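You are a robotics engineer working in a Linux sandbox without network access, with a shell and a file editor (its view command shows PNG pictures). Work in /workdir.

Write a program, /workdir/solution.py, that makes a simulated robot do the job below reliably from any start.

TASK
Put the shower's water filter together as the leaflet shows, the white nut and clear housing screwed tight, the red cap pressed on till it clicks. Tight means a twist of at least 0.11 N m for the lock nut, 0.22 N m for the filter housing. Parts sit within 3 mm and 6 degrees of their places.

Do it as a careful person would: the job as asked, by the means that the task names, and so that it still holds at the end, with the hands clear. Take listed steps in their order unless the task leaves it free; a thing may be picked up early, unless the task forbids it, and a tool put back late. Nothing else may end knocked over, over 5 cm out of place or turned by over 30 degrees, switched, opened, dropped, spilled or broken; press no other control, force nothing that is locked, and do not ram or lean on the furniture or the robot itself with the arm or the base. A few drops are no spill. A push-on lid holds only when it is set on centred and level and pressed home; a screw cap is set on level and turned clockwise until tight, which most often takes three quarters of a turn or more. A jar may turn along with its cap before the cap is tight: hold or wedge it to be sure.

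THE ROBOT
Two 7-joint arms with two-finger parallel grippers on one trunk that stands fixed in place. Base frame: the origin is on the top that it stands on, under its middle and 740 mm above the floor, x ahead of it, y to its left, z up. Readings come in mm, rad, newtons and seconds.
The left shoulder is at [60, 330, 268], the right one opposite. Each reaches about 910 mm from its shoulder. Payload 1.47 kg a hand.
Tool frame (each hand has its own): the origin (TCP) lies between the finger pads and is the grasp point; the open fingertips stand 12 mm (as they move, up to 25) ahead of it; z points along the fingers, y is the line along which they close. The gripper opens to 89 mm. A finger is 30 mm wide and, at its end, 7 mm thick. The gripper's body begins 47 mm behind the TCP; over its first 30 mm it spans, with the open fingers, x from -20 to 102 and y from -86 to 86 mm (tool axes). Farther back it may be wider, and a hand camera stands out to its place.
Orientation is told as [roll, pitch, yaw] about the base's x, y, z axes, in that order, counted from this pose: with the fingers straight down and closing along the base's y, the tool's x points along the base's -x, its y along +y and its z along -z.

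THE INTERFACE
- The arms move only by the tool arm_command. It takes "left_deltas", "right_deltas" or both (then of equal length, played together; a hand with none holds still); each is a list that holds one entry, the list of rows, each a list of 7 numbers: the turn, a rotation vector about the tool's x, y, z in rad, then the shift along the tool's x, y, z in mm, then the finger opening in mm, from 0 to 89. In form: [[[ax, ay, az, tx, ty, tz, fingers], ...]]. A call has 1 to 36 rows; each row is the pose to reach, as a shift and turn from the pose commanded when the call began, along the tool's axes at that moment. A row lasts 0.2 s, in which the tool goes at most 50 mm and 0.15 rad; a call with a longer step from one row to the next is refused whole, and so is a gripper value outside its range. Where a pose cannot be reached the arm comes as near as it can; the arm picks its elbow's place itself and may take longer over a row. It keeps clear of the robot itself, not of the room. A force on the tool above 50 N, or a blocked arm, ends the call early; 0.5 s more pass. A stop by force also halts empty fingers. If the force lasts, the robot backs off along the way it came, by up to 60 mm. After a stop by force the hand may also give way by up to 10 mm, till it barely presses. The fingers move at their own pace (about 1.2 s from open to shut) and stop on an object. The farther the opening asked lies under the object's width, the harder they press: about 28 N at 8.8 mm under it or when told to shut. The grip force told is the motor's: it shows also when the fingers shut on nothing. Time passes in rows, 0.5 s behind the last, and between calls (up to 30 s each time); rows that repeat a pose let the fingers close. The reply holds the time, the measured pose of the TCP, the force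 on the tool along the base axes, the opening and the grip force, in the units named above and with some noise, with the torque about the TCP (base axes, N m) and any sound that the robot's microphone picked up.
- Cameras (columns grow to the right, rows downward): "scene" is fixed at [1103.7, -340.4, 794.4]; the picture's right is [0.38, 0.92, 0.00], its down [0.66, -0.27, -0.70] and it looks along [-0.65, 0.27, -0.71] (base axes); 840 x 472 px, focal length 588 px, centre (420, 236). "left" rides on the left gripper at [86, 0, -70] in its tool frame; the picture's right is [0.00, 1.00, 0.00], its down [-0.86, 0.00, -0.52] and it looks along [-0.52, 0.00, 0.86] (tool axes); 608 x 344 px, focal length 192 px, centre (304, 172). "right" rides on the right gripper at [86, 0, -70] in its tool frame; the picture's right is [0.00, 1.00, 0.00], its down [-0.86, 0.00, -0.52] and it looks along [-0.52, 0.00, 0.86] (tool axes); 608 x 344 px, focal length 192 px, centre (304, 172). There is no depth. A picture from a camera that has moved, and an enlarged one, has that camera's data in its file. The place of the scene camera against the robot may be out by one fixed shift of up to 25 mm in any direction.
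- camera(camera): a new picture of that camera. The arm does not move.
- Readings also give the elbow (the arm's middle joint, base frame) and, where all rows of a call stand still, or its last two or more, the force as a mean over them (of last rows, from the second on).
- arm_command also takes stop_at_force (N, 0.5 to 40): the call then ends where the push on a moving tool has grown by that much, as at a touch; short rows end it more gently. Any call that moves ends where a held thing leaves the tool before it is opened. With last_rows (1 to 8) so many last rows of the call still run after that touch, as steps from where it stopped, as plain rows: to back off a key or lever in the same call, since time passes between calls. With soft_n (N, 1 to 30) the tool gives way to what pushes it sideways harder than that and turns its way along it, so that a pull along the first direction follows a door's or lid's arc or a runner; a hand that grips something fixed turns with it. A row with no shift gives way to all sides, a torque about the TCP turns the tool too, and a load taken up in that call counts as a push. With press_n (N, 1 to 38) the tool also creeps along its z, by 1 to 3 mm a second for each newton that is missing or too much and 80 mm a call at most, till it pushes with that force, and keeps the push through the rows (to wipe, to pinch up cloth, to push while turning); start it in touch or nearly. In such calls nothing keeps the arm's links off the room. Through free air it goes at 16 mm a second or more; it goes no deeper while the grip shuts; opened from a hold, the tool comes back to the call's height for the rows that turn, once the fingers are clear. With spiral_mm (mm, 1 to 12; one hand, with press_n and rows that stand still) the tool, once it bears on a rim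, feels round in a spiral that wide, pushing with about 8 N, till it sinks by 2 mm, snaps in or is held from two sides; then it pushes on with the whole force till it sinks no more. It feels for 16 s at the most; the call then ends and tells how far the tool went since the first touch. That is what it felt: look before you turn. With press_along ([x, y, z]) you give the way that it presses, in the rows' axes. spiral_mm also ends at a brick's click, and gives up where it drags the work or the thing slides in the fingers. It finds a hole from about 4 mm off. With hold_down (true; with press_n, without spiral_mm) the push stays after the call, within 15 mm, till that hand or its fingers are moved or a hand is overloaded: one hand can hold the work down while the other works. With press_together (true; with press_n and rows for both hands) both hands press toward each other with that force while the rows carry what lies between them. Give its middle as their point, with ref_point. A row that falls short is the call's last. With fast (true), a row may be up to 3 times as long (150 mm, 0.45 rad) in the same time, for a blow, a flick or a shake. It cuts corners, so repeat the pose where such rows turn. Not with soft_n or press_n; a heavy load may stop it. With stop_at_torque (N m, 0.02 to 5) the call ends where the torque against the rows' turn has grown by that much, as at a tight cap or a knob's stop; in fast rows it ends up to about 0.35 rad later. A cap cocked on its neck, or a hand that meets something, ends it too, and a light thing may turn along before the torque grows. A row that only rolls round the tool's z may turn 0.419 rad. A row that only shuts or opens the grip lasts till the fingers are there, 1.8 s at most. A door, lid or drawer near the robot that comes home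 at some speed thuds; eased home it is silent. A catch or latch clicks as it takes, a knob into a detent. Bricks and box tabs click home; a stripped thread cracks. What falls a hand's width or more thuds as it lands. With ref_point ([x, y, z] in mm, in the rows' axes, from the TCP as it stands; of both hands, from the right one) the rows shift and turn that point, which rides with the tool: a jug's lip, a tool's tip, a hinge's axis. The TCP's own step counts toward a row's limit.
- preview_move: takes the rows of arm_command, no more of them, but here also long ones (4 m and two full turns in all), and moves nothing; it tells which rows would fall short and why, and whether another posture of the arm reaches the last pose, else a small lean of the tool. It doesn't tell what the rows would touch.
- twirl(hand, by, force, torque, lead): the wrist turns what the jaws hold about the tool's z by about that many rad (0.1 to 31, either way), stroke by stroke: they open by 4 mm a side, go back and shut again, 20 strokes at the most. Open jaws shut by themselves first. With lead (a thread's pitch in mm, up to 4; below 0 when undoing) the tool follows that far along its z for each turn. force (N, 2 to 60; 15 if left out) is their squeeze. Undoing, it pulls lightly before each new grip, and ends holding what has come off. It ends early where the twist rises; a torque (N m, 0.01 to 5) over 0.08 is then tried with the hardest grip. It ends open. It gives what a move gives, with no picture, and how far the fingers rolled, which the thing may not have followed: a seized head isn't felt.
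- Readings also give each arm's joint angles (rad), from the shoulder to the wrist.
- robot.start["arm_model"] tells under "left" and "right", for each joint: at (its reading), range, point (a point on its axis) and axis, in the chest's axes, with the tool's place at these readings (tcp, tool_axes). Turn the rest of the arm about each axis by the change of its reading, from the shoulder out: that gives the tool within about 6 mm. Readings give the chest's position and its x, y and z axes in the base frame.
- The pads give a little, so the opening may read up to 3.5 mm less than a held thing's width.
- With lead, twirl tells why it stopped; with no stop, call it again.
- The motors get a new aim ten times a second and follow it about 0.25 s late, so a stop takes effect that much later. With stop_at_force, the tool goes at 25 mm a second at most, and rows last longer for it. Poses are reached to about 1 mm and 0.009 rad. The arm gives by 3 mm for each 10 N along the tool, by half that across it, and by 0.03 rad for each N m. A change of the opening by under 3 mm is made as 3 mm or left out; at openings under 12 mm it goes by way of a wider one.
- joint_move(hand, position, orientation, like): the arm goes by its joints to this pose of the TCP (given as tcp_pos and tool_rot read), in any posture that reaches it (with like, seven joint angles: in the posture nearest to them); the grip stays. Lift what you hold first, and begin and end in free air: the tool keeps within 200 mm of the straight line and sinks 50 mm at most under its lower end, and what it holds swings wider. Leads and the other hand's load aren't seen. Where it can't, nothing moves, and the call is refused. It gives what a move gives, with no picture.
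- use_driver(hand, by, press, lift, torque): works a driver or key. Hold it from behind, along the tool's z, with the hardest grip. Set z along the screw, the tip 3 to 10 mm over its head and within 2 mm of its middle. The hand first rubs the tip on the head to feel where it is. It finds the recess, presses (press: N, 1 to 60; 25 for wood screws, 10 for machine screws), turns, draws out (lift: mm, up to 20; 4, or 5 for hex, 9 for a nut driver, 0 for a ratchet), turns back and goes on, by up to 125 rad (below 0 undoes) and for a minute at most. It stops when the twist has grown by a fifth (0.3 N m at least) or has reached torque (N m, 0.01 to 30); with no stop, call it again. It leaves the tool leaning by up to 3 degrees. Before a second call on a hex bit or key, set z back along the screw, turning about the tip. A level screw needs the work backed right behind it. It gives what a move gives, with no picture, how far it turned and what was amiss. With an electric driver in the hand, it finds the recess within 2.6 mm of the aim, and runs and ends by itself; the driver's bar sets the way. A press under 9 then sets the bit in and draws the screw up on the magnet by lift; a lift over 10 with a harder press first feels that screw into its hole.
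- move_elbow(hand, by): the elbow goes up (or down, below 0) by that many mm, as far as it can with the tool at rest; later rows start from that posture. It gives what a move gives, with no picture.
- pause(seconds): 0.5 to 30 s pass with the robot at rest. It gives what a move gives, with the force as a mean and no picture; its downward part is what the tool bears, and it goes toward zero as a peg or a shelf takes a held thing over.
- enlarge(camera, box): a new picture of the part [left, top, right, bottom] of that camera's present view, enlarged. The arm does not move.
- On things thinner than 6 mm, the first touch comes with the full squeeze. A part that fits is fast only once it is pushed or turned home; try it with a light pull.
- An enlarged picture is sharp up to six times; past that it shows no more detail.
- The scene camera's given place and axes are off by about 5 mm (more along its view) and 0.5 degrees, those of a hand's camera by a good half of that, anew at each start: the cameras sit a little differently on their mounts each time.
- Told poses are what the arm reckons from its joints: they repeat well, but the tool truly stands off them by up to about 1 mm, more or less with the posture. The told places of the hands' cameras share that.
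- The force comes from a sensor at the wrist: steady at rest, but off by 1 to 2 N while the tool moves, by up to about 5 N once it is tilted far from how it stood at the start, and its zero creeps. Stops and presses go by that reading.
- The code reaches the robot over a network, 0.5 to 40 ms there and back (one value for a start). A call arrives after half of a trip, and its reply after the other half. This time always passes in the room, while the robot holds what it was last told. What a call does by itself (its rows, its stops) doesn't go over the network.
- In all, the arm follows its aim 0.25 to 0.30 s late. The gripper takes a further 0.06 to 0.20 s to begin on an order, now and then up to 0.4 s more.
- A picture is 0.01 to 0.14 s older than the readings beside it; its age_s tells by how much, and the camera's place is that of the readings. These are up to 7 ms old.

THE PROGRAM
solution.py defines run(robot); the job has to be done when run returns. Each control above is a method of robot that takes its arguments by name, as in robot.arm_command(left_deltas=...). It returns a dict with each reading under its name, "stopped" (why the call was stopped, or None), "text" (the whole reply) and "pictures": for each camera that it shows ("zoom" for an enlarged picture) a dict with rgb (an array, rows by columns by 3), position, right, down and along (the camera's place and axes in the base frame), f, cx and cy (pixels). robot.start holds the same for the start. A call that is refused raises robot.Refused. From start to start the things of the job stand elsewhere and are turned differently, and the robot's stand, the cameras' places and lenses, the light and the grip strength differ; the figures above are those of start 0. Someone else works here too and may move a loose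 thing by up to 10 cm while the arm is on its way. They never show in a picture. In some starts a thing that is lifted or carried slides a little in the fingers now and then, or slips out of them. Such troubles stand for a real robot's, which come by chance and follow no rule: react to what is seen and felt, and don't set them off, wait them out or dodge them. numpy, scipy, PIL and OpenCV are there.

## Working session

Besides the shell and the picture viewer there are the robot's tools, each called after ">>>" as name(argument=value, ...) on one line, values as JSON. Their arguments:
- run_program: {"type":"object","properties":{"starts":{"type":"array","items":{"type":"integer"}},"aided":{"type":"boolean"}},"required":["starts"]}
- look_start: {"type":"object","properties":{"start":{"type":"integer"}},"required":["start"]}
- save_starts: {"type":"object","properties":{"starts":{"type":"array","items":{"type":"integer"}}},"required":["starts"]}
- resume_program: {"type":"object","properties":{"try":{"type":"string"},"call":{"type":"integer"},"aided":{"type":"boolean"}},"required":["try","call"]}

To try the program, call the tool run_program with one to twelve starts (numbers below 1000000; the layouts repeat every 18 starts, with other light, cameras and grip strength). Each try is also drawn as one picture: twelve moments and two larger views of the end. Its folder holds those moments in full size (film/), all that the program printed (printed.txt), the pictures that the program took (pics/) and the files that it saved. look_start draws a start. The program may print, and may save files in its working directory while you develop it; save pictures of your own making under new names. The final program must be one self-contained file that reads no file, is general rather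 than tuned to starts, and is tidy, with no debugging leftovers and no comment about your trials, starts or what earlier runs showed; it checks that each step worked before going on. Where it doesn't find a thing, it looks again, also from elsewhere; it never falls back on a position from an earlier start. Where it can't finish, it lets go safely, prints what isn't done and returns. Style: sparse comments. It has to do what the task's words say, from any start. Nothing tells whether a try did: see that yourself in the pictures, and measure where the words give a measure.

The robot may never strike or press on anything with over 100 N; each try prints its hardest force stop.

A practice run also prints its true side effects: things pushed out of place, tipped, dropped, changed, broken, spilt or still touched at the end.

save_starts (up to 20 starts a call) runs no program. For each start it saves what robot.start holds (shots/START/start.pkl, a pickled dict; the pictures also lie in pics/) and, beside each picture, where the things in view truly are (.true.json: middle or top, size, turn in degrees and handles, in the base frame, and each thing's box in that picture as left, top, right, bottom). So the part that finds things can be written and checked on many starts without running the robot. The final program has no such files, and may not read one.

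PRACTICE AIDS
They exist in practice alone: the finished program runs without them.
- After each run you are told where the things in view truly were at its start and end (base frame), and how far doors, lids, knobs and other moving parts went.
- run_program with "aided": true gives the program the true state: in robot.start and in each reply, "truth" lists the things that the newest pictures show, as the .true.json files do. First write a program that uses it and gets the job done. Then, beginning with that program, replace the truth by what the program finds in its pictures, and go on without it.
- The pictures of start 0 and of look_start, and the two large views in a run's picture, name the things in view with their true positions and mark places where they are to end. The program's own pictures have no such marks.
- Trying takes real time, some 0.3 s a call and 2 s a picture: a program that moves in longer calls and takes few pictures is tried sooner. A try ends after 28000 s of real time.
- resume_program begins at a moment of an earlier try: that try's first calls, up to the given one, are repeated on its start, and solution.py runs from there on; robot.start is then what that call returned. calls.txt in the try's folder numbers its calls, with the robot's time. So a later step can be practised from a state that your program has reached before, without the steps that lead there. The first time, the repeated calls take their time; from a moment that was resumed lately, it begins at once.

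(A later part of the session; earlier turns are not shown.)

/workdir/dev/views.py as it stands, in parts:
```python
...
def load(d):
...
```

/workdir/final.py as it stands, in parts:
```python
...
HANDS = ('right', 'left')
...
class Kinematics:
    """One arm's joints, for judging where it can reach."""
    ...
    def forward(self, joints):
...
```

```bash
cd /workdir && sed -n 330,600p src/e_job.py; cat dev/hook.py dev/build.sh dev/x3.py; ls runs | tail -30
```

```text
        self.let_go(opening)

    def holding(self, foot, azimuth):
        """The pose that puts the held part's foot there."""
        return np.r_[foot - leaning(azimuth, LEAN) @ self.offset, azimuth, LEAN]

    def foot(self):
        return self.rig.tcp(self.hand) + self.rig.tool(self.hand) @ self.offset

    def measure_axis(self):
        """The filter's axis from close by, or None if it is not about where it was."""
        axis = self.table.spots[BASE].xy
        top = stack_top(self.done)
        view = self.rig.look(self.hand, np.r_[axis, 0.6 * top[0][1]], 52)
        shape = stack_shape(self.done)
        axis, score = view.fit(axis, shape.circles, 10)
        if score < shape.least:
            return None
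        axis = view.fit(axis, top, 1.6)[0]
        self.finder.confirmed(BASE, axis)
        return axis

    def measure_hold(self, part):
        foot = self.foot()
        view = self.rig.look(self.hand, foot + part.height * UP, part.edges[-1][0] + 11)
        xy, score = view.fit(foot, lifted(part.edges, foot[2] + 2 * (part is RING)), 9)
        if score < 0.12:
            raise Retry(f'the {part.name} sits badly in the fingers')
        self.offset = self.rig.tool(self.hand).T @ (np.r_[xy, foot[2]] - self.rig.tcp(self.hand))

    def carry(self, part):
        """Brings the part next to the filter's top; returns the filter's axis and the hand's azimuth."""
        hand, entry = self.hand, max(part.mouth, 138) + 8

        def way(stance):
            short = axis - (30 + 2 * part.radius) * heading(stance.azimuth)[:2]
            feet = (np.r_[short, entry], np.r_[axis, entry], np.r_[axis, part.rest - 3])
            return [self.holding(foot, stance.azimuth) for foot in feet]

        for _ in range(6):
            axis = self.finder.spot(hand, BASE)
            facing = self.rig.pose(hand)[3]
            stances = self.placings(part, hand, [self.stance.side])
            stances.sort(key=lambda stance: stance.cost + 0.4 * abs(wrap(stance.azimuth - facing)))
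            azimuth = self.first_reached(stances, way).azimuth
            measured = self.measure_axis()
            if measured is not None:
                return measured, azimuth
            self.finder.glance(hand, axis, BASE)
        raise Retry('the base could not be measured')

    def lower(self, part, axis, azimuth):
        """Lowers the part over the axis, trying a little to each side if it lands on something."""
        rig, hand, entry = self.rig, self.hand, max(part.mouth, 138) + 5
        firm, slack = (8, 7) if part in LAYERS else (3, 2.5)
        aside = 2.2 if part is HOUSING else 1.3
        stages = ((part.mouth + 3, 5, 3), (part.mouth - 3, 1.5, 3), (part.rest + 3, 5, firm), (part.rest - 4, 1.5, 3))
        rig.move(hand, self.holding(np.r_[axis, entry], azimuth))
        for nudge in ((0, 0), (aside, 0), (-aside, 0), (0, aside), (0, -aside)):
            xy = axis + (nudge[0] * heading(azimuth) + nudge[1] * heading(azimuth + np.pi / 2))[:2]
            rig.settle(hand, self.holding(np.r_[xy, self.foot()[2]], azimuth))
            touched = any(rig.move(hand, self.holding(np.r_[xy, z], azimuth), step=step, touch=touch)
                          for z, step, touch in stages if z < self.foot()[2] - 1)
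            if self.foot()[2] < part.rest + slack:
                landed = touched or part is RING
                break
            rig.move(hand, self.holding(self.foot() + 4 * UP, azimuth))
        else:
            landed = part in LAYERS and self.foot()[2] < part.mouth - 10
        if landed and part.seat < NUT.seat and part is not HOUSING:
            landed = rig.look(hand, np.r_[axis, TIP[1]], 14).fit(axis, [TIP], 4)[1] > 0.25
        if not landed:
            rig.move(hand, self.holding(np.r_[xy, entry + 3], azimuth))
        return landed

    def let_go(self, opening):
        rig, hand = self.rig, self.hand
        rig.held = None
        rig.grip(hand, opening)
        now = rig.pose(hand)
        rig.move(hand, np.r_[now[:2], max(now[2], rig.cruise()), now[3:]])

    def place(self, part):
        for _ in range(2):
            axis, azimuth = self.carry(part)
            self.measure_hold(part)
            self.table.tallest = max(self.table.tallest, part.rest + part.height)
            self.offered = True
            if self.lower(part, axis, azimuth):
                self.let_go(14 if part is RING else part.opening)
                return
            self.offered = False
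        raise Retry(f'the {part.name} would not go on')

    def sits(self, part):
        """Whether the part shows on the filter, at the height where it is let go."""
        rig, hand, axis = self.rig, self.hand, self.table.spots[BASE].xy
        azimuth, z = rig.pose(hand)[3], part.seat if part is RING else part.rest
        rig.travel(hand, np.r_[axis - 50 * heading(azimuth)[:2], rig.cruise(), azimuth, LEAN], opening=max(part.opening, 60))
        view = rig.look(hand, np.r_[axis, z + part.height], 42)
        if part is RING:
            axis, score = view.fit(axis, [TIP], 12)
            if score < 0.4:
                return False
            self.finder.confirmed(BASE, axis)
            self.caught = view.dark_side(axis, 20, BOSS_TOP)
            if self.caught is not None:
                return False
        xy, score = view.fit(axis, lifted(part.edges, z), 8)
        if score - view.colour_penalty(xy, raised(part.shape, z)).item() < part.sure:
            return False
        if part in (NUT, HOUSING, CAP):
            self.finder.confirmed(BASE, xy)
        return True

    def upright(self, z, opening):
        """Stands the hand upright over the filter, in a posture that reaches down to that height."""
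        rig, hand, axis = self.rig, self.hand, self.table.spots[BASE].xy
        over = np.r_[axis, rig.cruise() + 10, rig.arms[hand].bearing(axis), 0]
        if not rig.travel(hand, over, [np.r_[axis, z, over[3:]]], opening):
            raise Failed('the hand cannot stand upright over the filter')
        return over

    def twist(self):
        return self.rig.read(self.hand, 'wrist_torque')[2]

    def stroke(self, thread, pose):
        """One light turn and back; returns the twist that it met at its end."""
        rig, hand, turn, push = self.rig, self.hand, 4.7, 3.5
        shares = np.arange(1, 13) / 12
        lead = thread.pitch * turn / (2 * np.pi)
        rig.command(hand, [[0] * 7, [0, 0, 0, 0, 0, push, 0]] + [[0, 0, turn * s, 0, 0, push + lead * s, 0] for s in shares])
        loaded, rolled = self.twist(), (pose[3] - rig.pose(hand)[3] + 0.5) % (2 * np.pi) - 0.5
        back = [[0, 0, 0, 0, 0, -push, 0], [0, 0, 0, 0, 0, -push, thread.opening]]
        rig.command(hand, back + [[0, 0, -rolled * s, 0, 0, -push - lead * s, thread.opening] for s in shares])
        twist = loaded - self.twist()
        if np.linalg.norm(rig.tcp(hand) - pose[:3]) > 1:
            rig.move(hand, pose)
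        return twist

    def tighten(self, part, push, pose):
        """Turns while pressing the base onto the table so that it cannot follow; returns the twist."""
        rig, hand, twists = self.rig, self.hand, []
        rig.grip(hand, 0)
        rig.command(hand, [[0] * 7] * 3, press_n=push)
        for count, step in ((5, 0.1), (2, 0.03), (2, 0.03)):
            rig.command(hand, [[0, 0, step * k, 0, 0, 0, 0] for k in range(1, count + 1)], press_n=push)
            # Fingers that have slid down onto the pad no longer twist the nut alone.
            if part is NUT and rig.tcp(hand)[2] - fingertip(part.width) < part.seat + 1.5:
                break
            twists.append(self.twist())
        pose[:2] = rig.tcp(hand)[:2]
        rise = 0.6 * max(rig.read(hand, 'contact_force')[2], 0)
        rig.command(hand, [[0, 0, 0, 0, 0, -rise, 0], [0, 0, 0, 0, 0, -rise, THREADS[part.name].opening]])
        rig.move(hand, pose)
        self.finder.confirmed(BASE, pose[:2].copy())
        return max(twists) - self.twist() if twists else None

    def touch_top(self, top):
        """Brings the shut fingertips onto the filter's top; returns the height felt."""
        rig, hand, tip = self.rig, self.hand, fingertip(0)
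        axis, azimuth = self.table.spots[BASE].xy, rig.pose(hand)[3]
        rig.move(hand, np.r_[axis, top + tip + 20, azimuth, 0])
        rig.grip(hand, 0)
        rig.move(hand, np.r_[axis, top + tip + 4, azimuth, 0], step=5, touch=2) or rig.move(
            hand, np.r_[axis, top + tip - 5, azimuth, 0], step=1, touch=2)
        return rig.tcp(hand)[2] - tip

    def screw(self, part):
        rig, hand, thread = self.rig, self.hand, THREADS[part.name]
        pose = self.upright(thread.grip_z, thread.opening)
        pose[3] = rig.rolled_to(hand, -2.35)
        rig.move(hand, rig.pose(hand), pose)
        pose[2] = thread.grip_z
        rig.move(hand, pose + [0, 0, 35, 0, 0])
        if rig.move(hand, pose, step=5, touch=4):
            raise Retry(f'the fingers met something at the {part.name}')
        push, best = thread.push, 0
        for _ in range(7):
            if best < 2 * thread.seated and not any(self.stroke(thread, pose) > thread.seated for _ in range(13)):
                raise Failed(f'the {part.name} turns without end')
            twist = self.tighten(part, push, pose)
            push += -2 if twist is None else 1
            best = max(best, twist or 0)
            if best >= thread.aim:
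                break
        if best < thread.tight:
            raise Failed(f'the {part.name} does not get tight')
        print(f'The {part.name} took a twist of {best:.2f} N m.')
        top = part.seat + part.height
        felt = self.touch_top(top)
        self.let_go(0)
        if abs(felt - top) > 2.8:
            raise Failed(f'the {part.name} is tight but {felt - top:.0f} mm off its seat')

    def press(self, part):
        rig, hand, top = self.rig, self.hand, part.rest + part.height
        self.upright(top + fingertip(0), 0)
        self.touch_top(top)
        for force in (14, 22, 30):
            rig.command(hand, [[0] * 7] * 5, press_n=force)
            if any('snap' in sound or 'click' in sound for sound in rig.heard):
                break
        else:
            raise Failed(f'the {part.name} did not click')
        self.let_go(0)

    def put_back(self):
        """Sets a held part down where it was taken, and clears the hand."""
        rig, hand, part = self.rig, self.hand, self.rig.held
        if part:
            with suppress(Retry):
                rig.travel(hand, self.holding(self.origin + 15 * UP, self.stance.azimuth))
                below = np.r_[self.foot()[:2], self.origin[2] - 3]
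                rig.move(hand, self.holding(below, rig.pose(hand)[3]), step=2, touch=3)
                self.table.spots[part.name] = Spot(below[:2], 5)
        self.let_go(max(rig.opening[hand], min(rig.read(hand, 'gripper_width') + 12, 89)))

    def fit(self, part):
        self.offered, self.balked = False, []
        for _ in range(8):
            try:
                self.caught = None
                if not (self.offered and self.stand_by(self.hand) is not None and self.sits(part)):
                    self.offered = self.caught is not None
                    self.unhook(self.caught) if self.offered else self.pick(part)
                    self.rig.heard.clear()
                    self.place(part)
                    if not self.sits(part):
                        raise Retry(f'the {part.name} does not show on the filter')
                if part.name in THREADS:
                    self.screw(part)
                elif part is CAP:
                    self.press(part)
                self.done.append(part)
                return
            except Retry as trouble:
                print(f'Trying again: {trouble}.')
                if self.hand:
                    self.put_back()
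        raise Failed(f'the {part.name} could not be fitted')

    def run(self):
        self.rig.park_both()
        self.finder.survey()
        try:
            for tall in (BASE, HOUSING.name):
                self.finder.spot(None, tall)
            for part in PARTS:
                self.fit(part)
            print('The filter is put together.')
        except Failed as trouble:
            print(f'Stopped: {trouble}. Not done:', ', '.join(part.name for part in PARTS if part not in self.done))
            if self.hand:
                self.put_back()
        if self.hand:
            self.rig.park(self.hand)


def run(robot):
    Job(robot).run()


# ---------------- dev hook ----------------
import pickle as _pk, time as _tm, functools as _ft, traceback as _tb, os as _os
from PIL import Image as _Im
_L = open('log.txt', 'w'); _T = {}; _S = dict(t=0, n=0, depth=0, pic=0); _V = []
def _f(x):
    if isinstance(x, Part): return x.name
    if isinstance(x, Thread): return 'thr'
    if isinstance(x, Stance): return f'St({x.cost:.1f},{x.hand[0]},{x.azimuth:.2f},{x.side})'
    if isinstance(x, np.ndarray): return str(np.round(x, 2).tolist())
    if isinstance(x, (float, np.floating)): return f'{x:.3f}'
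    if isinstance(x, (list, tuple)): return '[' + ','.join(_f(a) for a in x[:4]) + (f'..{len(x)}' if len(x) > 4 else '') + ']'
    if isinstance(x, dict): return '{' + ', '.join(f'{k[:9]}:{_f(v)}' for k, v in x.items()) + '}'
    if isinstance(x, View): return 'view'
    if callable(x): return 'fn'
    return str(x)
def _log(*a):
    _L.write(f"{_S['t']:6.1f} #{_S['n']} " + ' ' * _S['depth'] + ' '.join(_f(x) for x in a) + '\n'); _L.flush()
def _wrap(cls, name, pre=True, args=True):
    fn = getattr(cls, name)
    @_ft.wraps(fn)
    def g(self, *a, **k):
        if pre: _log(name, *(a if args else ())); _S['depth'] += 1
        try: r = fn(self, *a, **k)
        except Exception as e:
            _S['depth'] -= pre; _log('!!', name, repr(e)); raise
        _S['depth'] -= pre
        if not pre: _log(name, *(a if args else ()), '->', r)
        elif r is not None: _log('<-', name, r)
        return r
    setattr(cls, name, g)
class _Rob:
    def __init__(s, r): s._r = r; s.start = r.start; s.Refused = r.Refused; s._note(r.start)
    def _note(s, r):
        for t in r.get('truth') or []: _T[t['name']] = t
        _S['t'] = r.get('t', _S['t'])
    def __getattr__(s, name):
        fn = getattr(s._r, name)
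        def g(**k):
            r = fn(**k); _S['n'] += 1; s._note(r)
            if name in ('arm_command', 'joint_move'):
                h = k.get('hand') or ('left' if 'left_deltas' in k else 'right')
                opt = {a: b for a, b in k.items() if 'deltas' not in a and a not in ('hand', 'position', 'orientation')}
                _log('  .', name[:3], h[0], len(k.get(h + '_deltas', [[]])[0]), opt or '', r[h + '_tcp_pos'], 'F', r[h + '_contact_force'], 'M', r[h + '_wrist_torque'][2], 'w', r[h + '_gripper_width'], 'j', np.array(r[h + '_joint angles']), (r['stopped'] or '')[:90], r.get('heard', ''))
            elif name == 'preview_move':
                if 'short' in r['text']: _log('  . preview', r['text'][:170])
            else:
                _S['pic'] += 1; _log('  . pic', _S['pic'], k, r.get('heard', ''))
            return r
        return g
for _c, _ns in ((Finder, 'survey glance'), (Job, 'fit stand_by calibrate approach pick drag unhook turn_over carry lower place sits screw press put_back measure_axis measure_hold touch_top tighten stroke'), (Rig, 'park swing')):
    for _n in _ns.split():
        if hasattr(_c, _n): _wrap(_c, _n)
_wrap(View, 'fit', False); _wrap(View, 'find', False, False); _wrap(View, 'leaflet', False, False); _wrap(View, 'dark_side', False, False)
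_wrap(Job, 'pickings', False, False); _wrap(Job, 'first_reached', False, False); _wrap(Rig, 'travel', False, False)
_look = Rig.look
def _look2(self, camera, point, radius):
    v = _look(self, camera, point, radius)
    if _T:
        for n, t in _T.items():
            if np.linalg.norm(np.array(t['centre'][:2]) - point[:2]) < 30 and 'tray' not in n and t.get('foot_top_z', [0, 0])[1] > point[2] - 25:
                _log('  truth', n, t['centre'], t.get('foot_top_z'), 'tilt', t.get('tilt'))
    _V.append(dict(pic=_S['pic'], n=_S['n'], camera=camera, point=point, jpg=cv2.imencode('.jpg', v.rgb, [1, 95])[1], place=v.place, axes=v.axes, f=v.f, centre=v.centre, white=v.white,
                   tcp=self.tcp(camera) if camera in HANDS else None, tool=self.tool(camera) if camera in HANDS else None))
    return v
Rig.look = _look2
def run(robot):
    t0 = _tm.time(); job = Job(_Rob(robot))
    try:
        _DEV(job) if '_DEV' in globals() else job.run()
    except Exception:
        _log(_tb.format_exc()); print(_tb.format_exc()[-900:])
    _log('mount', {k: v * [1, 1, 1, 1e3, 1e3, 1e3] for k, v in job.rig.mount_error.items()})
    print('t', _S['t'], 'real', round(_tm.time() - t0), 'cpu', round(_tm.process_time()))
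    _pk.dump(_V, open('V.pkl', 'wb'))
_Rinit = Rig.__init__
def _init(self, robot):
    if 'arm_model' not in robot.start or len(robot.start.get('pictures') or {}) < 3:
        st = dict(robot.start); base = _pk.load(open(f'/workdir/shots/{_LAYOUT}/start.pkl', 'rb')) if _os.path.exists('/workdir/shots') else None
        st['pictures'] = {c: robot.camera(camera=c)['pictures'][c] for c in ('scene', 'left', 'right')}
        print('resumed; arm_model' , 'arm_model' in st)
        if 'arm_model' not in st: st['arm_model'] = base['arm_model']
        robot.start = st
    _Rinit(self, robot)
    self.opening = {h: min(89, float(self.read(h, 'gripper_width'))) for h in HANDS}
Rig.__init__ = _init
_LAYOUT = 3
#!/bin/bash
cd /workdir
cat src/a_head.py src/b_view.py src/c_model.py src/d_rig.py src/e_job.py > final.py
if [ "$1" = final ]; then cp final.py solution.py; else cat final.py dev/hook.py $1 > solution.py; fi
python3 -m py_compile solution.py && python3 -m pyflakes final.py 2>/dev/null; wc -l final.py

def _DEV(job):
    rig = job.rig
    rig.park_both(); job.finder.survey()
    for part in (LAYERS[1], LAYERS[2], LAYERS[3], NUT, CAP, HOUSING):
        try:
            job.stance = job.approach(part); hand = job.hand
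            xy = job.table.spots[part.name].xy; fl = job.table.floor(xy)
            b = rig.arms[hand].bearing(xy)
            job.turn_over(part, np.r_[xy, fl + (HOUSING_GRIP if part is HOUSING else 14)], b + np.arange(8) * np.pi / 4)
            for back, turn in ((45, 0), (120, 0.8)):
                az = b + turn
                if rig.travel(hand, np.r_[xy - back * heading(az)[:2], 205, az, LEAN], opening=89):
                    rig.look(hand, np.r_[xy, 41], 140 if back == 45 else 220)
                    _log('TRUTH', str(_T[part.name]))
        except Retry as e:
            print(part.name, e); job.put_back()
    rig.park('right'); rig.park('left'); job.finder.survey()
026_start10
026_start11
026_start13
026_start14
026_start15
026_start16
026_start37
026_start48
026_start6
026_start7
027_start10
027_start13
027_start40
027_start41
027_start42
027_start45
027_start47
027_start48
027_start56
027_start71
028_start14
028_start4
028_start45
028_start48
028_start5
028_start6
029_start14
029_start4
029_start45
029_start48
```

```bash
cd /workdir && dev/build.sh && cat dev/rstat.py dev/seg.py dev/acc.py dev/views.py; ls runs/027_start48; cat runs/027_start48/printed.txt; grep -n "F \[" runs/029_start48/log.txt | awk '{print}' | cut -c1-220 | head -90
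```

```text
1254 final.py
import sys,re,glob
for d in sorted(sum((glob.glob(f'runs/{a}*') for a in sys.argv[1:]),[])):
    L=open(d+'/log.txt').read().split('\n'); out=[]; cur=''
    for k,l in enumerate(L):
        m=re.search(r'#\d+ fit (\w+)',l)
        if m: cur=m.group(1)[:4]; out.append('\n  '+cur+':')
        if ' measure_hold ' in l and '!!' not in l:
            tr=[x for x in L[k+1:k+5] if 'truth' in x]; ft=[x for x in L[k+1:k+6] if ' fit [' in x][0]
            n=list(map(float,re.findall(r'-?\d+\.?\d*',ft.split(' fit ')[1])))
            out.append(f' hold d({n[-3]-n[0]:.1f},{n[-2]-n[1]:.1f}) s{n[-1]:.2f}')
            if tr:
                t=list(map(float,re.findall(r'-?\d+\.?\d*',tr[-1].split('truth')[1])))
                out.append(f' dz{(t[3]+t[4])/2-n[2]:.1f} t{t[5]:.0f}')
        if re.search(r'<- lower',l):
            j=k-1
            while ' lower ' not in L[j]: j-=1
            out.append(f" low:{l.split()[-1][0]}{sum('stopped' in x for x in L[j:k])}")
        if re.search(r'<- sits',l):
            ft=[x for x in L[k-4:k] if ' fit [' in x]
            if ft:
                n=list(map(float,re.findall(r'-?\d+\.?\d*',ft[-1].split(' fit ')[1])))
                out.append(f" sits:{l.split()[-1][0]} s{n[-1]:.2f} d({n[-3]-n[0]:.1f},{n[-2]-n[1]:.1f})")
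        if '<- measure_axis' in l:
            ft=[x for x in L[k-3:k] if ' fit [' in x]
            out.append(' axis '+'/'.join(x.split(',')[-1][:4] for x in ft))
        if '!!' in l and re.search(r'!! (pick|place|screw|press|fit)',l): out.append(' !!'+l.split('!!')[1][:60])
        if ' swing ' in l and '<-' not in l: out.append(' SWING')
        if ' survey' in l: out.append(' SURVEY')
        if '<- glance False' in l: out.append(' NOTSEEN')
    print(d,''.join(out))
import sys,re
f,a=sys.argv[1],sys.argv[2]; n=int(sys.argv[3]) if len(sys.argv)>3 else 60; skip=int(sys.argv[4]) if len(sys.argv)>4 else 0
L=open(f if '/' in f else f'runs/{f}/log.txt').read().split('\n')
i=[k for k,l in enumerate(L) if re.search(a,l)][0]+skip
for l in L[max(i,0):i+n]:
    if re.search(r'park (left|right)$|travel -> True',l): continue
    l=re.sub(r' j \[[^]]*\]','',l) if 'J' not in sys.argv else l
    l=re.sub(r'(\.\d+?)0+\b',r'\1',l); l=re.sub(r' +',' ',l); l=re.sub(r'^ ?[\d.]+ ','',l); l=l.replace('stopped in row','STOP')
    print(l[:190])
import sys,re,glob,numpy as np
for d in sorted(sum((glob.glob(f'/workdir/runs/{a}*') for a in sys.argv[1:]),[])):
    L=open(d+'/log.txt').read().split('\n'); A=[];P=[]; nv=[]
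    num=lambda s:list(map(float,re.findall(r'-?\d+\.?\d*',s)))
    for k,l in enumerate(L):
        if '<- measure_axis' in l:
            t=[x for x in L[k-12:k] if 'truth water' in x]
            if t: A.append(np.array(num(l.split('measure_axis')[1]))-num(t[-1].split('base')[1])[:2])
        if re.search(r' calibrate \w+$',l):
            j=k; n=0
            while not re.search(r'pickings|first_reached.*St|!!',L[j]) or j<k+8: n+='[[33.7,5]] 2.4' in L[j].replace('00',''); j+=1
            nv.append(n)
    A=np.array(A)
    if len(A): print(d[-11:],nv,'axis err mean',np.round(A.mean(0),1),'max',np.round(np.linalg.norm(A,axis=1).max(),1),L[-2].split('mount')[1])
import sys,re,glob,pickle; sys.path.insert(0,'/workdir')
from final import *
def mk(v):
    w=View.__new__(View); w.rgb=cv2.imdecode(v['jpg'],1); w.place=v['place']; w.axes=v['axes']; w.f=v['f']; w.centre=v['centre']; w.white=v['white']; w.size=np.array(w.rgb.shape[1::-1]); return w
def load(d):
    V={v['pic']:v for v in pickle.load(open(d+'/V.pkl','rb'))}; st=[]; cur=None; out=[]; last=None
    for l in open(d+'/log.txt'):
        m=re.match(r' *[\d.]+ #\d+ ( *)(\S+) ?(.*)',l)
        if not m: continue
        dep,w,rest=len(m.group(1)),m.group(2),m.group(3)
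        if w=='fit' and dep==0: cur=[p for p in PARTS if p.name==rest.strip()][0]
        if w in('glance','calibrate','pick','sits','measure_axis','measure_hold','survey'): ctx=w
        if w=='<-' and rest.startswith('approach'): ctx='pick'
        if w=='<-' and rest.startswith('stand_by'): ctx='calibrate'
        if w=='.' and rest.startswith('pic '):
            n=int(rest.split()[1]); last=None
            if n in V: last=dict(V[n],ctx=ctx,part=cur,truth={},run=d); out.append(last)
        if w=='truth' and last:
            name=rest.split(' [')[0]; last['truth'][name]=list(map(float,re.findall(r'-?\d+\.?\d*',rest)))
    return out
def runs(*pats): return sorted(sum((glob.glob(f'/workdir/runs/{p}*') for p in pats),[]))
V.pkl
calls.txt
film
film.png
log.txt
pics
printed.txt
solution.py
Trying again: the steel strainer is no longer under the hand.
Trying again: the fingers met something at the lock nut.
Trying again: the fingers met something at the lock nut.
Trying again: the lock nut does not show on the filter.
Stopped: the lock nut is nowhere to be seen. Not done: lock nut, filter housing, dust cap
t 407.7 real 687 cpu 46
1:   4.2 #1   . arm l 14  [279.100,529.900,389.900] F [0.100,0.200,0.200] M -0.010 w 88.800 j [1.01, -1.24, -0.65, 2.0, -0.76, 2.16, -2.86]  
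18:  16.4 #7      . arm r 19  [550.300,132.400,202.900] F [-0.100,-0.500,-0.300] M -0.070 w 88.800 j [0.79, 1.02, -0.68, 0.82, 1.21, 1.75, -1.98]  
26:  20.3 #10     . arm r 14  [517.500,154.300,214.600] F [0.000,-0.200,0.000] M 0.000 w 88.800 j [1.29, 1.0, -1.11, 0.94, 0.85, 1.59, -0.32]  
28:  25.0 #11     . arm r 21  [518.200,154.100,215.200] F [-0.100,-0.100,0.000] M 0.010 w 88.800 j [1.34, 1.11, -1.35, 0.93, 1.08, 1.68, 2.14]  
34:  28.4 #13     . arm r 9  [486.400,178.300,259.700] F [-0.100,0.000,0.100] M 0.000 w 88.800 j [1.3, 1.04, -1.26, 0.77, 0.99, 1.75, 1.23]  
40:  31.3 #15     . arm r 11  [536.700,123.700,190.800] F [-0.200,0.000,0.200] M -0.010 w 88.800 j [1.32, 1.02, -1.17, 1.06, 0.9, 1.54, -0.17]  
46:  33.8 #17     . arm r 9  [482.600,157.100,214.700] F [-0.300,-0.500,-0.200] M 0.000 w 88.800 j [1.44, 0.9, -1.08, 1.14, 0.76, 1.49, -0.98]  
52:  36.7 #19     . arm r 11  [495.000,165.200,259.500] F [-0.300,0.000,-0.200] M -0.010 w 88.800 j [1.22, 0.87, -0.84, 0.85, 0.61, 1.61, -2.09]  
62:  38.8 #23     . arm r 6  [403.200,58.900,389.900] F [-0.300,-0.100,-0.200] M -0.010 w 88.800 j [1.76, 0.34, -1.17, 1.35, 0.31, 1.64, -2.07]  
63:  41.5 #24     . joi r 0 {like:[-0.063,0.437,0.288,1.086..7]} [485.300,-160.800,390.400] F [-0.200,-0.200,0.300] M -0.060 w 88.800 j [-0.06, 0.44, 0.29, 1.08, 0.4, 2.15, -2.27]  
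71:  42.8 #28     . joi r 0 {like:[0.035,0.365,0.257,1.159..7]} [437.100,-170.700,390.100] F [-0.200,-0.200,0.400] M -0.050 w 88.800 j [0.01, 0.37, 0.29, 1.16, 0.25, 2.25, -2.57]  
76:  45.1 #31    . arm r 8  [605.100,-121.900,204.500] F [-0.300,-0.300,-0.100] M -0.070 w 88.800 j [0.01, 0.74, 0.19, 1.14, 0.46, 1.65, -2.16]  
89:  47.7 #35     . arm r 6  [529.700,-149.500,390.600] F [-0.200,-0.200,-0.300] M -0.070 w 88.800 j [-0.08, 0.42, 0.23, 1.13, 0.52, 1.96, -2.03]  
90:  48.9 #36     . joi r 0 {like:[-0.013,0.417,0.283,1.102..7]} [462.400,-159.900,389.500] F [-0.400,0.000,-0.200] M -0.040 w 88.800 j [-0.04, 0.43, 0.32, 1.1, 0.32, 2.2, -2.4]  
95:  50.9 #39    . arm r 7  [589.300,-106.300,204.100] F [-0.300,-0.300,-0.200] M -0.080 w 54.100 j [0.05, 0.8, 0.22, 1.04, 0.39, 1.75, -2.23]  
101:  53.5 #41    . arm r 10  [581.900,-101.800,206.100] F [-0.200,-0.300,-0.100] M 0.010 w 60.100 j [0.39, 0.2, 0.12, 1.93, -0.4, 0.82, -2.01]  
104:  59.6 #42    . arm r 8 {stop_at_f:5} [581.700,-102.100,69.600] F [-0.300,0.100,-0.100] M 0.000 w 60.100 j [0.41, 0.43, 0.05, 2.03, -0.58, 0.52, -1.82]  
105:  61.9 #43    . arm r 9 {stop_at_f:3} [581.900,-102.100,33.900] F [-0.400,0.000,0.000] M 0.020 w 60.100 j [0.47, 0.51, -0.02, 2.03, -0.63, 0.44, -1.76]  
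106:  63.3 #44    . arm r 1  [581.700,-101.800,34.000] F [-0.400,0.200,0.300] M 0.010 w 41.200 j [0.47, 0.51, -0.02, 2.02, -0.63, 0.44, -1.76]  
107:  68.9 #46    . arm r 25  [557.900,-150.000,210.800] F [-0.700,0.000,-1.500] M -0.090 w 41.200 j [0.09, -0.04, 0.14, 2.39, 1.79, 0.55, -2.19]  
109:  75.8 #47    . arm r 9 {stop_at_f:5} [557.700,-148.500,52.800] F [-0.700,-0.200,-1.500] M -0.080 w 41.200 j [0.1, 0.38, 0.09, 2.34, 2.2, 0.7, -2.75]  
110:  78.5 #48    . arm r 18 {stop_at_f:2} [558.100,-148.900,35.200] F [-0.700,-0.400,-0.400] M -0.050 w 41.200 j [0.1, 0.43, 0.08, 2.32, 2.23, 0.72, -2.81] stopped in row 11 (right hand): the force on the tool changed b
111:  79.9 #49    . arm r 1  [558.100,-148.900,35.100] F [-0.500,-0.300,-0.900] M -0.040 w 60.400 j [0.1, 0.43, 0.08, 2.32, 2.23, 0.72, -2.81]  
112:  81.5 #50    . arm r 5  [556.900,-149.400,205.100] F [-0.600,-0.200,-1.100] M -0.070 w 60.400 j [0.12, -0.04, 0.12, 2.4, 1.82, 0.54, -2.22]  
113:  83.5 #52   . arm r 6  [545.200,-121.900,205.300] F [-0.600,0.200,-0.700] M -0.020 w 88.800 j [0.01, -0.06, 0.45, 2.51, 0.31, -0.02, -0.26]  
117:  85.8 #55   . arm r 8  [543.700,-216.500,204.400] F [-0.500,-0.100,-0.700] M -0.060 w 88.800 j [0.07, -0.01, -0.06, 2.27, 0.94, 0.84, -1.83]  
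124:  90.1 #58    . arm r 16  [540.800,-100.600,205.200] F [0.200,-0.400,1.000] M -0.060 w 88.800 j [0.28, 0.98, 0.13, 0.68, 0.17, 2.14, -2.7]  
134:  92.0 #61    . arm r 3  [494.600,-99.500,204.800] F [0.100,-0.200,0.600] M -0.050 w 54.100 j [0.31, 0.74, 0.15, 1.09, 0.09, 1.99, -2.85]  
141:  98.7 #64    . arm r 30  [497.800,-101.500,204.500] F [-0.100,-0.100,0.100] M -0.020 w 60.100 j [0.45, 0.32, -0.08, 1.68, 0.24, 1.43, 0.59]  
144: 104.7 #65    . arm r 8 {stop_at_f:5} [495.800,-102.400,69.900] F [0.100,-0.200,0.200] M -0.030 w 60.100 j [0.48, 0.48, -0.1, 1.85, 0.3, 1.11, 0.5]  
145: 107.2 #66    . arm r 10 {stop_at_f:3} [497.300,-101.800,33.500] F [-0.100,-0.100,0.300] M -0.020 w 60.100 j [0.48, 0.55, -0.09, 1.85, 0.31, 1.04, 0.48]  
146: 109.1 #67    . arm r 1  [496.900,-101.200,33.700] F [-0.200,0.200,0.200] M -0.020 w 42.900 j [0.48, 0.55, -0.09, 1.86, 0.31, 1.03, 0.49]  
147: 114.0 #69    . arm r 18  [517.800,-105.400,211.000] F [-0.800,0.200,-1.300] M -0.070 w 42.900 j [-1.27, -0.28, 1.56, 2.7, -0.47, -0.68, 0.53]  
149: 120.9 #70    . arm r 9 {stop_at_f:5} [518.700,-107.100,52.500] F [-0.800,0.000,-1.200] M -0.050 w 42.900 j [-1.9, -0.94, 2.29, 2.57, -0.2, -1.19, 0.73]  
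150: 122.2 #71    . arm r 18 {stop_at_f:2} [518.500,-107.300,48.200] F [-1.000,0.000,-0.900] M -0.070 w 42.900 j [-1.9, -0.96, 2.3, 2.57, -0.19, -1.2, 0.74] stopped in row 4 (right hand): the force on the tool changed by
151: 123.4 #72    . arm r 1  [518.600,-107.100,48.300] F [-0.900,-0.100,-0.700] M -0.040 w 60.100 j [-1.9, -0.96, 2.3, 2.57, -0.19, -1.2, 0.74]  
152: 125.0 #73    . arm r 5  [518.300,-107.300,205.400] F [-0.700,0.000,-1.000] M -0.050 w 60.100 j [-1.32, -0.29, 1.62, 2.71, -0.44, -0.69, 0.52]  
153: 126.6 #75   . arm r 4  [451.500,-121.100,205.000] F [-0.400,0.100,-0.700] M -0.030 w 88.800 j [-0.55, -0.25, 0.75, 2.42, -2.08, -0.38, 1.99]  
157: 128.8 #78   . arm r 8  [458.100,-215.200,204.900] F [-0.300,0.200,-0.700] M -0.050 w 88.800 j [-0.52, 0.23, 0.36, 2.07, -2.36, -0.94, 1.18]  
169: 131.2 #84     . arm r 6  [457.200,-216.700,390.500] F [-0.600,0.000,-1.100] M -0.080 w 88.800 j [-0.44, 0.11, 0.33, 1.61, -2.47, -1.35, 1.62]  
170: 136.5 #85     . joi r 0 {like:[0.009,0.495,0.324,1.015..7]} [489.500,-112.000,390.100] F [-0.300,-0.200,0.000] M -0.060 w 88.800 j [0.04, 0.5, 0.28, 1.0, 0.43, 2.12, -2.17]  
175: 138.5 #88    . arm r 7  [603.800,-62.100,204.500] F [-0.700,-0.300,0.000] M -0.100 w 88.800 j [0.09, 0.78, 0.23, 1.09, 0.46, 1.6, -2.06]  
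185: 140.6 #91    . arm r 4  [575.500,-29.100,205.900] F [0.400,-0.500,0.700] M -0.040 w 54.100 j [0.2, 0.99, 0.29, 0.72, 0.32, 1.88, -2.19]  
191: 143.8 #93    . arm r 13  [566.600,-28.500,205.200] F [-0.400,0.000,-0.500] M -0.010 w 60.100 j [0.22, 0.21, 0.33, 1.98, -0.12, 0.62, -3.06]  
194: 149.9 #94    . arm r 8 {stop_at_f:5} [566.800,-28.300,68.800] F [-0.400,0.000,-0.300] M -0.010 w 60.100 j [0.21, 0.47, 0.31, 2.07, -0.4, 0.29, -2.84]  
195: 152.2 #95    . arm r 9 {stop_at_f:3} [567.400,-28.800,34.100] F [-0.600,0.100,-0.400] M -0.010 w 60.100 j [0.26, 0.55, 0.25, 2.06, -0.46, 0.22, -2.79]  
196: 154.1 #96    . arm r 1  [567.700,-28.800,34.200] F [-0.200,0.200,-0.300] M -0.010 w 41.600 j [0.26, 0.55, 0.25, 2.06, -0.46, 0.22, -2.79]  
197: 162.2 #98    . arm r 33  [560.600,-34.200,210.800] F [-0.800,-0.100,-1.100] M -0.040 w 41.600 j [0.55, 0.14, -0.01, 2.08, 3.06, 0.09, -3.06]  
199: 165.3 #99    . arm r 9 {stop_at_f:5} [561.600,-35.000,171.700] F [-0.800,0.000,-1.000] M -0.060 w 41.600 j [0.56, 0.2, -0.03, 2.13, 3.07, 0.2, -3.07]  
200: 173.1 #100    . arm r 36 {stop_at_f:2} [561.000,-33.700,100.000] F [-0.900,-0.100,-1.000] M -0.050 w 41.600 j [1.36, 0.49, -0.8, 2.2, 2.87, 0.45, -2.56]  
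201: 180.5 #101    . arm r 36 {stop_at_f:2} [560.000,-33.900,35.700] F [-0.900,0.200,0.000] M -0.070 w 41.600 j [1.32, 0.68, -0.74, 2.19, 2.96, 0.59, -2.54] stopped in row 34 (right hand): the force on the tool changed b
202: 181.6 #102    . arm r 1  [560.000,-33.900,35.600] F [-1.000,0.100,-0.700] M -0.080 w 59.700 j [1.32, 0.68, -0.74, 2.18, 2.96, 0.59, -2.54]  
203: 183.2 #103    . arm r 5  [559.500,-34.100,205.800] F [-0.800,0.000,-0.900] M -0.060 w 59.700 j [1.57, 0.25, -1.0, 2.13, 2.7, 0.17, -2.5]  
204: 185.5 #105   . arm r 4  [533.500,-49.400,204.200] F [-0.500,0.200,-0.800] M -0.050 w 88.400 j [2.06, 0.35, -1.45, 2.31, 1.27, 0.22, -0.98]  
209: 187.7 #108   . arm r 8  [544.200,-141.100,205.100] F [-1.000,0.100,-0.800] M -0.110 w 88.400 j [2.09, -0.15, -1.88, 2.21, 0.77, 0.73, -1.7]  
218: 192.6 #112    . arm r 19  [453.000,243.900,204.700] F [-0.700,0.000,-0.800] M -0.060 w 88.400 j [1.99, 0.97, -1.3, 1.73, 1.46, 0.67, -0.73]  
228: 194.6 #115    . arm r 3  [482.200,279.400,205.300] F [-0.600,-0.100,-0.700] M -0.060 w 41.900 j [1.83, 1.06, -1.26, 1.52, 1.44, 0.72, -0.64]  
251: 196.6 #124     . arm r 6  [482.300,278.500,390.600] F [-0.700,0.000,-0.800] M -0.070 w 41.900 j [1.75, 0.92, -1.46, 1.21, 1.18, 1.05, -0.4]  
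252: 199.7 #125     . joi r 0 {like:[0.985,0.265,0.110,1.332..7]} [399.800,167.300,389.800] F [-0.300,-0.100,-0.700] M 0.010 w 41.900 j [0.96, 0.27, 0.15, 1.33, -0.32, 1.34, -2.19]  
254: 201.8 #127    . arm r 7  [479.800,282.600,204.900] F [-0.400,-0.100,-0.400] M 0.010 w 47.900 j [0.99, 0.89, 0.13, 0.87, -0.4, 1.18, -2.15]  
257: 208.1 #128    . arm r 8 {stop_at_f:5} [478.400,283.300,63.900] F [-0.500,0.000,-0.300] M 0.000 w 47.900 j [0.98, 1.01, 0.11, 1.07, -0.46, 0.88, -2.04]  
258: 210.2 #129    . arm r 8 {stop_at_f:3} [479.500,282.900,35.600] F [-0.500,0.000,-0.100] M 0.000 w 47.900 j [0.98, 1.05, 0.1, 1.07, -0.47, 0.84, -2.02]  
259: 211.6 #130    . arm r 1  [479.600,283.000,35.800] F [-0.500,0.300,0.200] M -0.010 w 28.700 j [0.98, 1.05, 0.1, 1.07, -0.47, 0.84, -2.02]  
265: 214.7 #135     . arm r 12  [400.700,167.100,394.800] F [-0.300,-0.300,-0.100] M 0.020 w 28.700 j [0.93, 0.27, 0.18, 1.31, -0.33, 1.36, -2.18]  
282: 216.8 #145    . arm r 19  [422.500,194.300,342.000] F [-0.400,0.000,-0.200] M -0.010 w 28.700 j [0.91, 0.85, 0.16, 0.45, -0.09, 1.85, -1.81]  
287: 218.3 #148     . arm r 4  [377.100,127.700,395.600] F [-0.700,-0.200,0.200] M 0.000 w 28.700 j [0.86, 0.36, 0.13, 1.09, -0.02, 1.7, -1.82]  
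288: 222.9 #149     . joi r 0 {like:[1.456,0.532,-0.329,1.215..7]} [447.800,251.000,395.400] F [-1.000,-0.100,-0.500] M 0.030 w 28.700 j [1.43, 0.53, -0.29, 1.21, -0.89, 1.17, 1.51]  
290: 224.7 #151    . arm r 6  [469.700,284.600,209.800] F [-1.000,0.000,-0.400] M 0.020 w 28.700 j [1.39, 0.81, -0.3, 1.25, -0.95, 0.97, 1.77]  
292: 232.3 #152    . arm r 9 {stop_at_f:5} [470.300,284.500,53.300] F [-1.300,-0.600,-0.700] M 0.080 w 28.700 j [1.39, 1.07, -0.33, 1.23, -1.02, 0.83, 2.01]  
293: 236.5 #153    . arm r 18 {stop_at_f:2} [481.100,286.700,36.800] F [-0.900,0.100,-0.400] M 0.000 w 28.700 j [1.38, 1.14, -0.34, 1.16, -1.01, 0.83, 2.04]  
294: 237.9 #154    . arm r 1  [482.200,285.100,36.000] F [-1.000,0.100,-0.400] M 0.000 w 47.500 j [1.38, 1.14, -0.34, 1.16, -1.01, 0.83, 2.04]  
295: 240.2 #155    . arm r 5  [471.400,289.100,186.800] F [-1.000,-0.100,-0.600] M 0.030 w 47.500 j [1.39, 0.86, -0.3, 1.22, -0.95, 0.97, 1.78]  
297: 242.2 #156    . arm r 7  [449.500,254.900,390.000] F [-1.000,-0.300,-0.800] M 0.040 w 47.500 j [1.42, 0.55, -0.28, 1.2, -0.89, 1.17, 1.51]  
298: 244.6 #157    . joi r 0 {like:[0.965,0.286,-0.000,1.521..7]} [459.100,247.000,390.000] F [-0.400,0.300,-0.700] M -0.060 w 47.500 j [0.95, 0.29, 0.02, 1.52, -0.02, 0.64, 0.01]  
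300: 246.4 #159   . arm r 6  [459.300,247.100,204.500] F [-0.500,-0.100,-0.800] M -0.050 w 88.400 j [0.94, 0.45, 0.02, 1.83, -0.05, 0.15, 0.04]  
305: 248.6 #162   . arm r 8  [508.100,166.200,205.500] F [-0.500,-0.100,-0.600] M -0.080 w 88.400 j [0.03, 0.65, 0.83, 1.65, 0.24, 0.69, -1.25]  
313: 251.2 #165    . arm r 7  [461.800,302.200,204.200] F [-0.500,-0.200,-1.000] M -0.060 w 88.400 j [0.93, 0.6, 0.09, 1.59, -0.01, 0.25, -0.07]  
323: 253.8 #168    . arm r 3  [481.900,344.100,205.200] F [-0.700,-0.200,-0.900] M -0.050 w 42.200 j [0.96, 0.77, 0.07, 1.31, -0.02, 0.36, -0.05]  
340: 255.9 #175     . arm r 6  [461.700,309.700,390.400] F [-0.600,-0.100,-0.700] M -0.060 w 42.200 j [0.93, 0.51, 0.11, 1.19, -0.01, 0.74, -0.05]  
341: 258.4 #176     . joi r 0 {like:[0.855,0.612,-0.005,0.753..7]} [382.800,176.100,389.400] F [0.000,0.000,0.200] M -0.020 w 42.200 j [0.86, 0.62, -0.01, 0.74, 0.37, 1.83, 1.49]  
357: 260.2 #184     . joi r 0 {like:[0.990,0.238,-0.106,1.368..7]} [379.400,173.600,390.200] F [-0.300,0.100,-0.200] M -0.020 w 42.200 j [1.01, 0.24, -0.13, 1.36, 0.31, 1.33, 2.19]  
367: 266.0 #190     . joi r 0 {like:[1.032,0.238,0.106,1.368..7]} [373.700,176.600,390.300] F [-0.300,0.100,-0.300] M 0.000 w 42.200 j [0.97, 0.24, 0.18, 1.36, -0.33, 1.34, -2.18]  
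375: 267.6 #194     . joi r 0 {like:[1.167,0.613,0.004,0.751..7]} [375.000,181.300,389.900] F [-0.500,0.000,-0.100] M 0.030 w 42.200 j [1.14, 0.61, 0.07, 0.75, -0.4, 1.82, -1.48]  
396: 269.1 #202    . arm r 1  [375.000,181.300,389.600] F [-0.400,0.100,-0.100] M 0.030 w 54.500 j [1.14, 0.61, 0.07, 0.75, -0.4, 1.82, -1.48]  
397: 269.8 #203    . arm r 1  [375.000,181.400,389.500] F [-0.300,0.200,-0.100] M 0.020 w 54.500 j [1.14, 0.63, 0.07, 0.72, -0.4, 1.84, -1.49]  
408: 277.8 #207       . arm r 27  [278.300,-530.100,389.900] F [-0.200,0.200,0.000] M 0.000 w 54.500 j [0.2, -0.76, -0.55, 2.08, -0.38, 1.73, 0.46]  
410: 281.6 #209      . arm l 16  [502.600,224.700,204.700] F [0.200,0.500,-0.100] M -0.030 w 88.800 j [1.42, -0.62, -1.36, 2.41, 0.1, 0.66, -1.35]  
419: 284.9 #212     . arm l 11  [518.900,161.400,215.700] F [0.400,0.400,-0.500] M 0.010 w 88.800 j [1.09, 0.1, -0.76, 1.99, 0.08, 1.08, -0.05]  
421: 289.3 #213     . arm l 19  [519.000,161.700,215.200] F [0.100,0.300,-0.100] M 0.010 w 88.800 j [0.89, 0.09, -0.55, 1.99, 0.06, 1.08, -2.29]  
427: 294.9 #215     . arm l 28  [500.000,155.400,243.800] F [0.100,0.300,0.200] M 0.010 w 88.800 j [-0.71, 1.53, 2.12, 1.89, -1.35, 2.05, -3.07] stopped in row 16 (left hand): the arm was blocked (upper arm on something 
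```

```bash
cd /workdir && python3 -c "
import pickle,numpy as np
from final import *
s=pickle.load(open('shots/3/start.pkl','rb'))
for h in HANDS:
    k=Kinematics(s,h); print(h); print(k.limits.T); 
    t,T,p,a=k.forward(np.zeros(7)); print(np.round(a,2)); print(np.round(p)); print(np.round(t),np.round(T,2))
"; grep -c "arm l" runs/02[0-9]*/log.txt | awk -F: '$2>3'; grep -l "blocked" runs/0[12]*/log.txt;  grep -h "blocked" runs/02*/log.txt | cut -c1-250
```

```text
right
[[-3.05433 -2.02458 -3.05433 -0.05236 -3.05433 -1.65806 -3.05433]
 [ 3.05433  2.05949  3.05433  3.15905  3.05433  3.10669  3.05433]]
[[ 0.  0.  1.]
 [ 0.  1.  0.]
 [ 0.  0.  1.]
 [ 0.  1. -0.]
 [ 0.  0.  1.]
 [ 0.  1. -0.]
 [ 0.  0.  1.]]
[[  60. -330.  268.]
 [  60. -330.  268.]
 [  60. -330.  561.]
 [ 112. -330.  561.]
 [  35. -330.  903.]
 [  35. -330.  903.]
 [ -41. -330. 1000.]]
[ -41. -330. 1150.] [[-1. -0.  0.]
 [ 0. -1.  0.]
 [ 0.  0.  1.]]
left
[[-3.05433 -2.02458 -3.05433 -0.05236 -3.05433 -1.65806 -3.05433]
 [ 3.05433  2.05949  3.05433  3.15905  3.05433  3.10669  3.05433]]
[[ 0.  0. -1.]
 [ 0.  1.  0.]
 [ 0.  0. -1.]
 [ 0.  1. -0.]
 [-0. -0. -1.]
 [ 0.  1. -0.]
 [-0.  0. -1.]]
[[  60.  330.  268.]
 [  60.  330.  268.]
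 [  60.  330.  561.]
 [ 113.  330.  561.]
 [  35.  330.  903.]
 [  35.  330.  903.]
 [ -41.  330. 1001.]]
[ -41.  330. 1150.] [[-1. -0.  0.]
 [ 0. -1. -0.]
 [ 0. -0.  1.]]
runs/021_start12/log.txt:8
runs/025_start17/log.txt:136
runs/026_start48/log.txt:58
runs/027_start47/log.txt:8
runs/027_start48/log.txt:39
runs/027_start71/log.txt:51
runs/028_start48/log.txt:24
runs/029_start48/log.txt:24
runs/027_start48/log.txt
runs/028_start48/log.txt
runs/029_start48/log.txt
 280.1 #221     . arm r 1  [490.100,281.600,84.800] F [-0.700,-0.100,-0.600] M -0.060 w 41.900 j [1.73, 1.19, -1.04, 1.48, 1.68, 0.52, -0.84] stopped in row 1 (right hand): the arm was blocked (forearm on something outside); the com 
 282.0 #222     . arm r 12 {stop_at_f:3} [493.800,281.900,81.700] F [-1.100,0.400,-1.100] M -0.090 w 41.900 j [1.71, 1.19, -1.02, 1.48, 1.7, 0.49, -0.87] stopped in row 7 (right hand): the arm was blocked (forearm on something outside); the com 
 295.1 #232     . arm r 1  [491.600,281.200,79.700] F [-0.800,-0.100,-0.800] M -0.060 w 41.600 j [1.72, 1.18, -1.01, 1.48, 1.67, 0.48, -0.84] stopped in row 1 (right hand): the arm was blocked (forearm on something outside); the com 
 297.0 #233     . arm r 11 {stop_at_f:3} [494.000,281.800,76.200] F [-1.500,-0.500,-1.500] M -0.070 w 41.600 j [1.7, 1.18, -0.99, 1.47, 1.7, 0.46, -0.87] stopped in row 8 (right hand): the arm was blocked (forearm on something outside); the com 
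  72.9 #50   . arm l 5  [548.500,-20.600,121.500] F [0.300,-0.200,-0.600] M -0.010 w 88.800 j [2.42, -1.35, -1.71, 2.0, -1.28, 0.67, -0.24] stopped in row 5 (left hand): the arm was blocked (upper arm on something outside); the co 
 294.9 #215     . arm l 28  [500.000,155.400,243.800] F [0.100,0.300,0.200] M 0.010 w 88.800 j [-0.71, 1.53, 2.12, 1.89, -1.35, 2.05, -3.07] stopped in row 16 (left hand): the arm was blocked (upper arm on something outside); the c 
 295.9 #217     . arm l 25  [501.100,158.000,247.600] F [0.400,0.500,-0.200] M 0.000 w 88.800 j [-0.7, 1.54, 2.14, 1.89, -1.36, 2.08, -3.07] stopped in row 2 (left hand): the arm was blocked (upper arm on something outside); the co 
 296.8 #219     . arm l 17  [502.400,158.500,252.900] F [-0.100,0.800,-0.300] M 0.000 w 88.800 j [-0.68, 1.56, 2.17, 1.88, -1.38, 2.1, -3.07] stopped in row 2 (left hand): the arm was blocked (upper arm on something outside); the co 
 297.8 #221     . arm l 8  [503.200,160.100,255.900] F [0.100,0.700,-0.200] M 0.010 w 88.800 j [-0.67, 1.56, 2.18, 1.88, -1.39, 2.13, -3.08] stopped in row 2 (left hand): the arm was blocked (upper arm on something outside); the co 
```

```bash
cd /workdir && python3 dev/seg.py 027_start48 "fit lock nut" 75 J | cut -c1-230
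```

```text
Traceback (most recent call last):
  File "/workdir/dev/seg.py", line 2, in <module>
    f,a=sys.argv[1],sys.argv[2]; n=int(sys.argv[3]) if len(sys.argv)>3 else 60; skip=int(sys.argv[4]) if len(sys.argv)>4 else 0
                                                                                     ~~~^^^^^^^^^^^^^
ValueError: invalid literal for int() with base 10: 'J'
```

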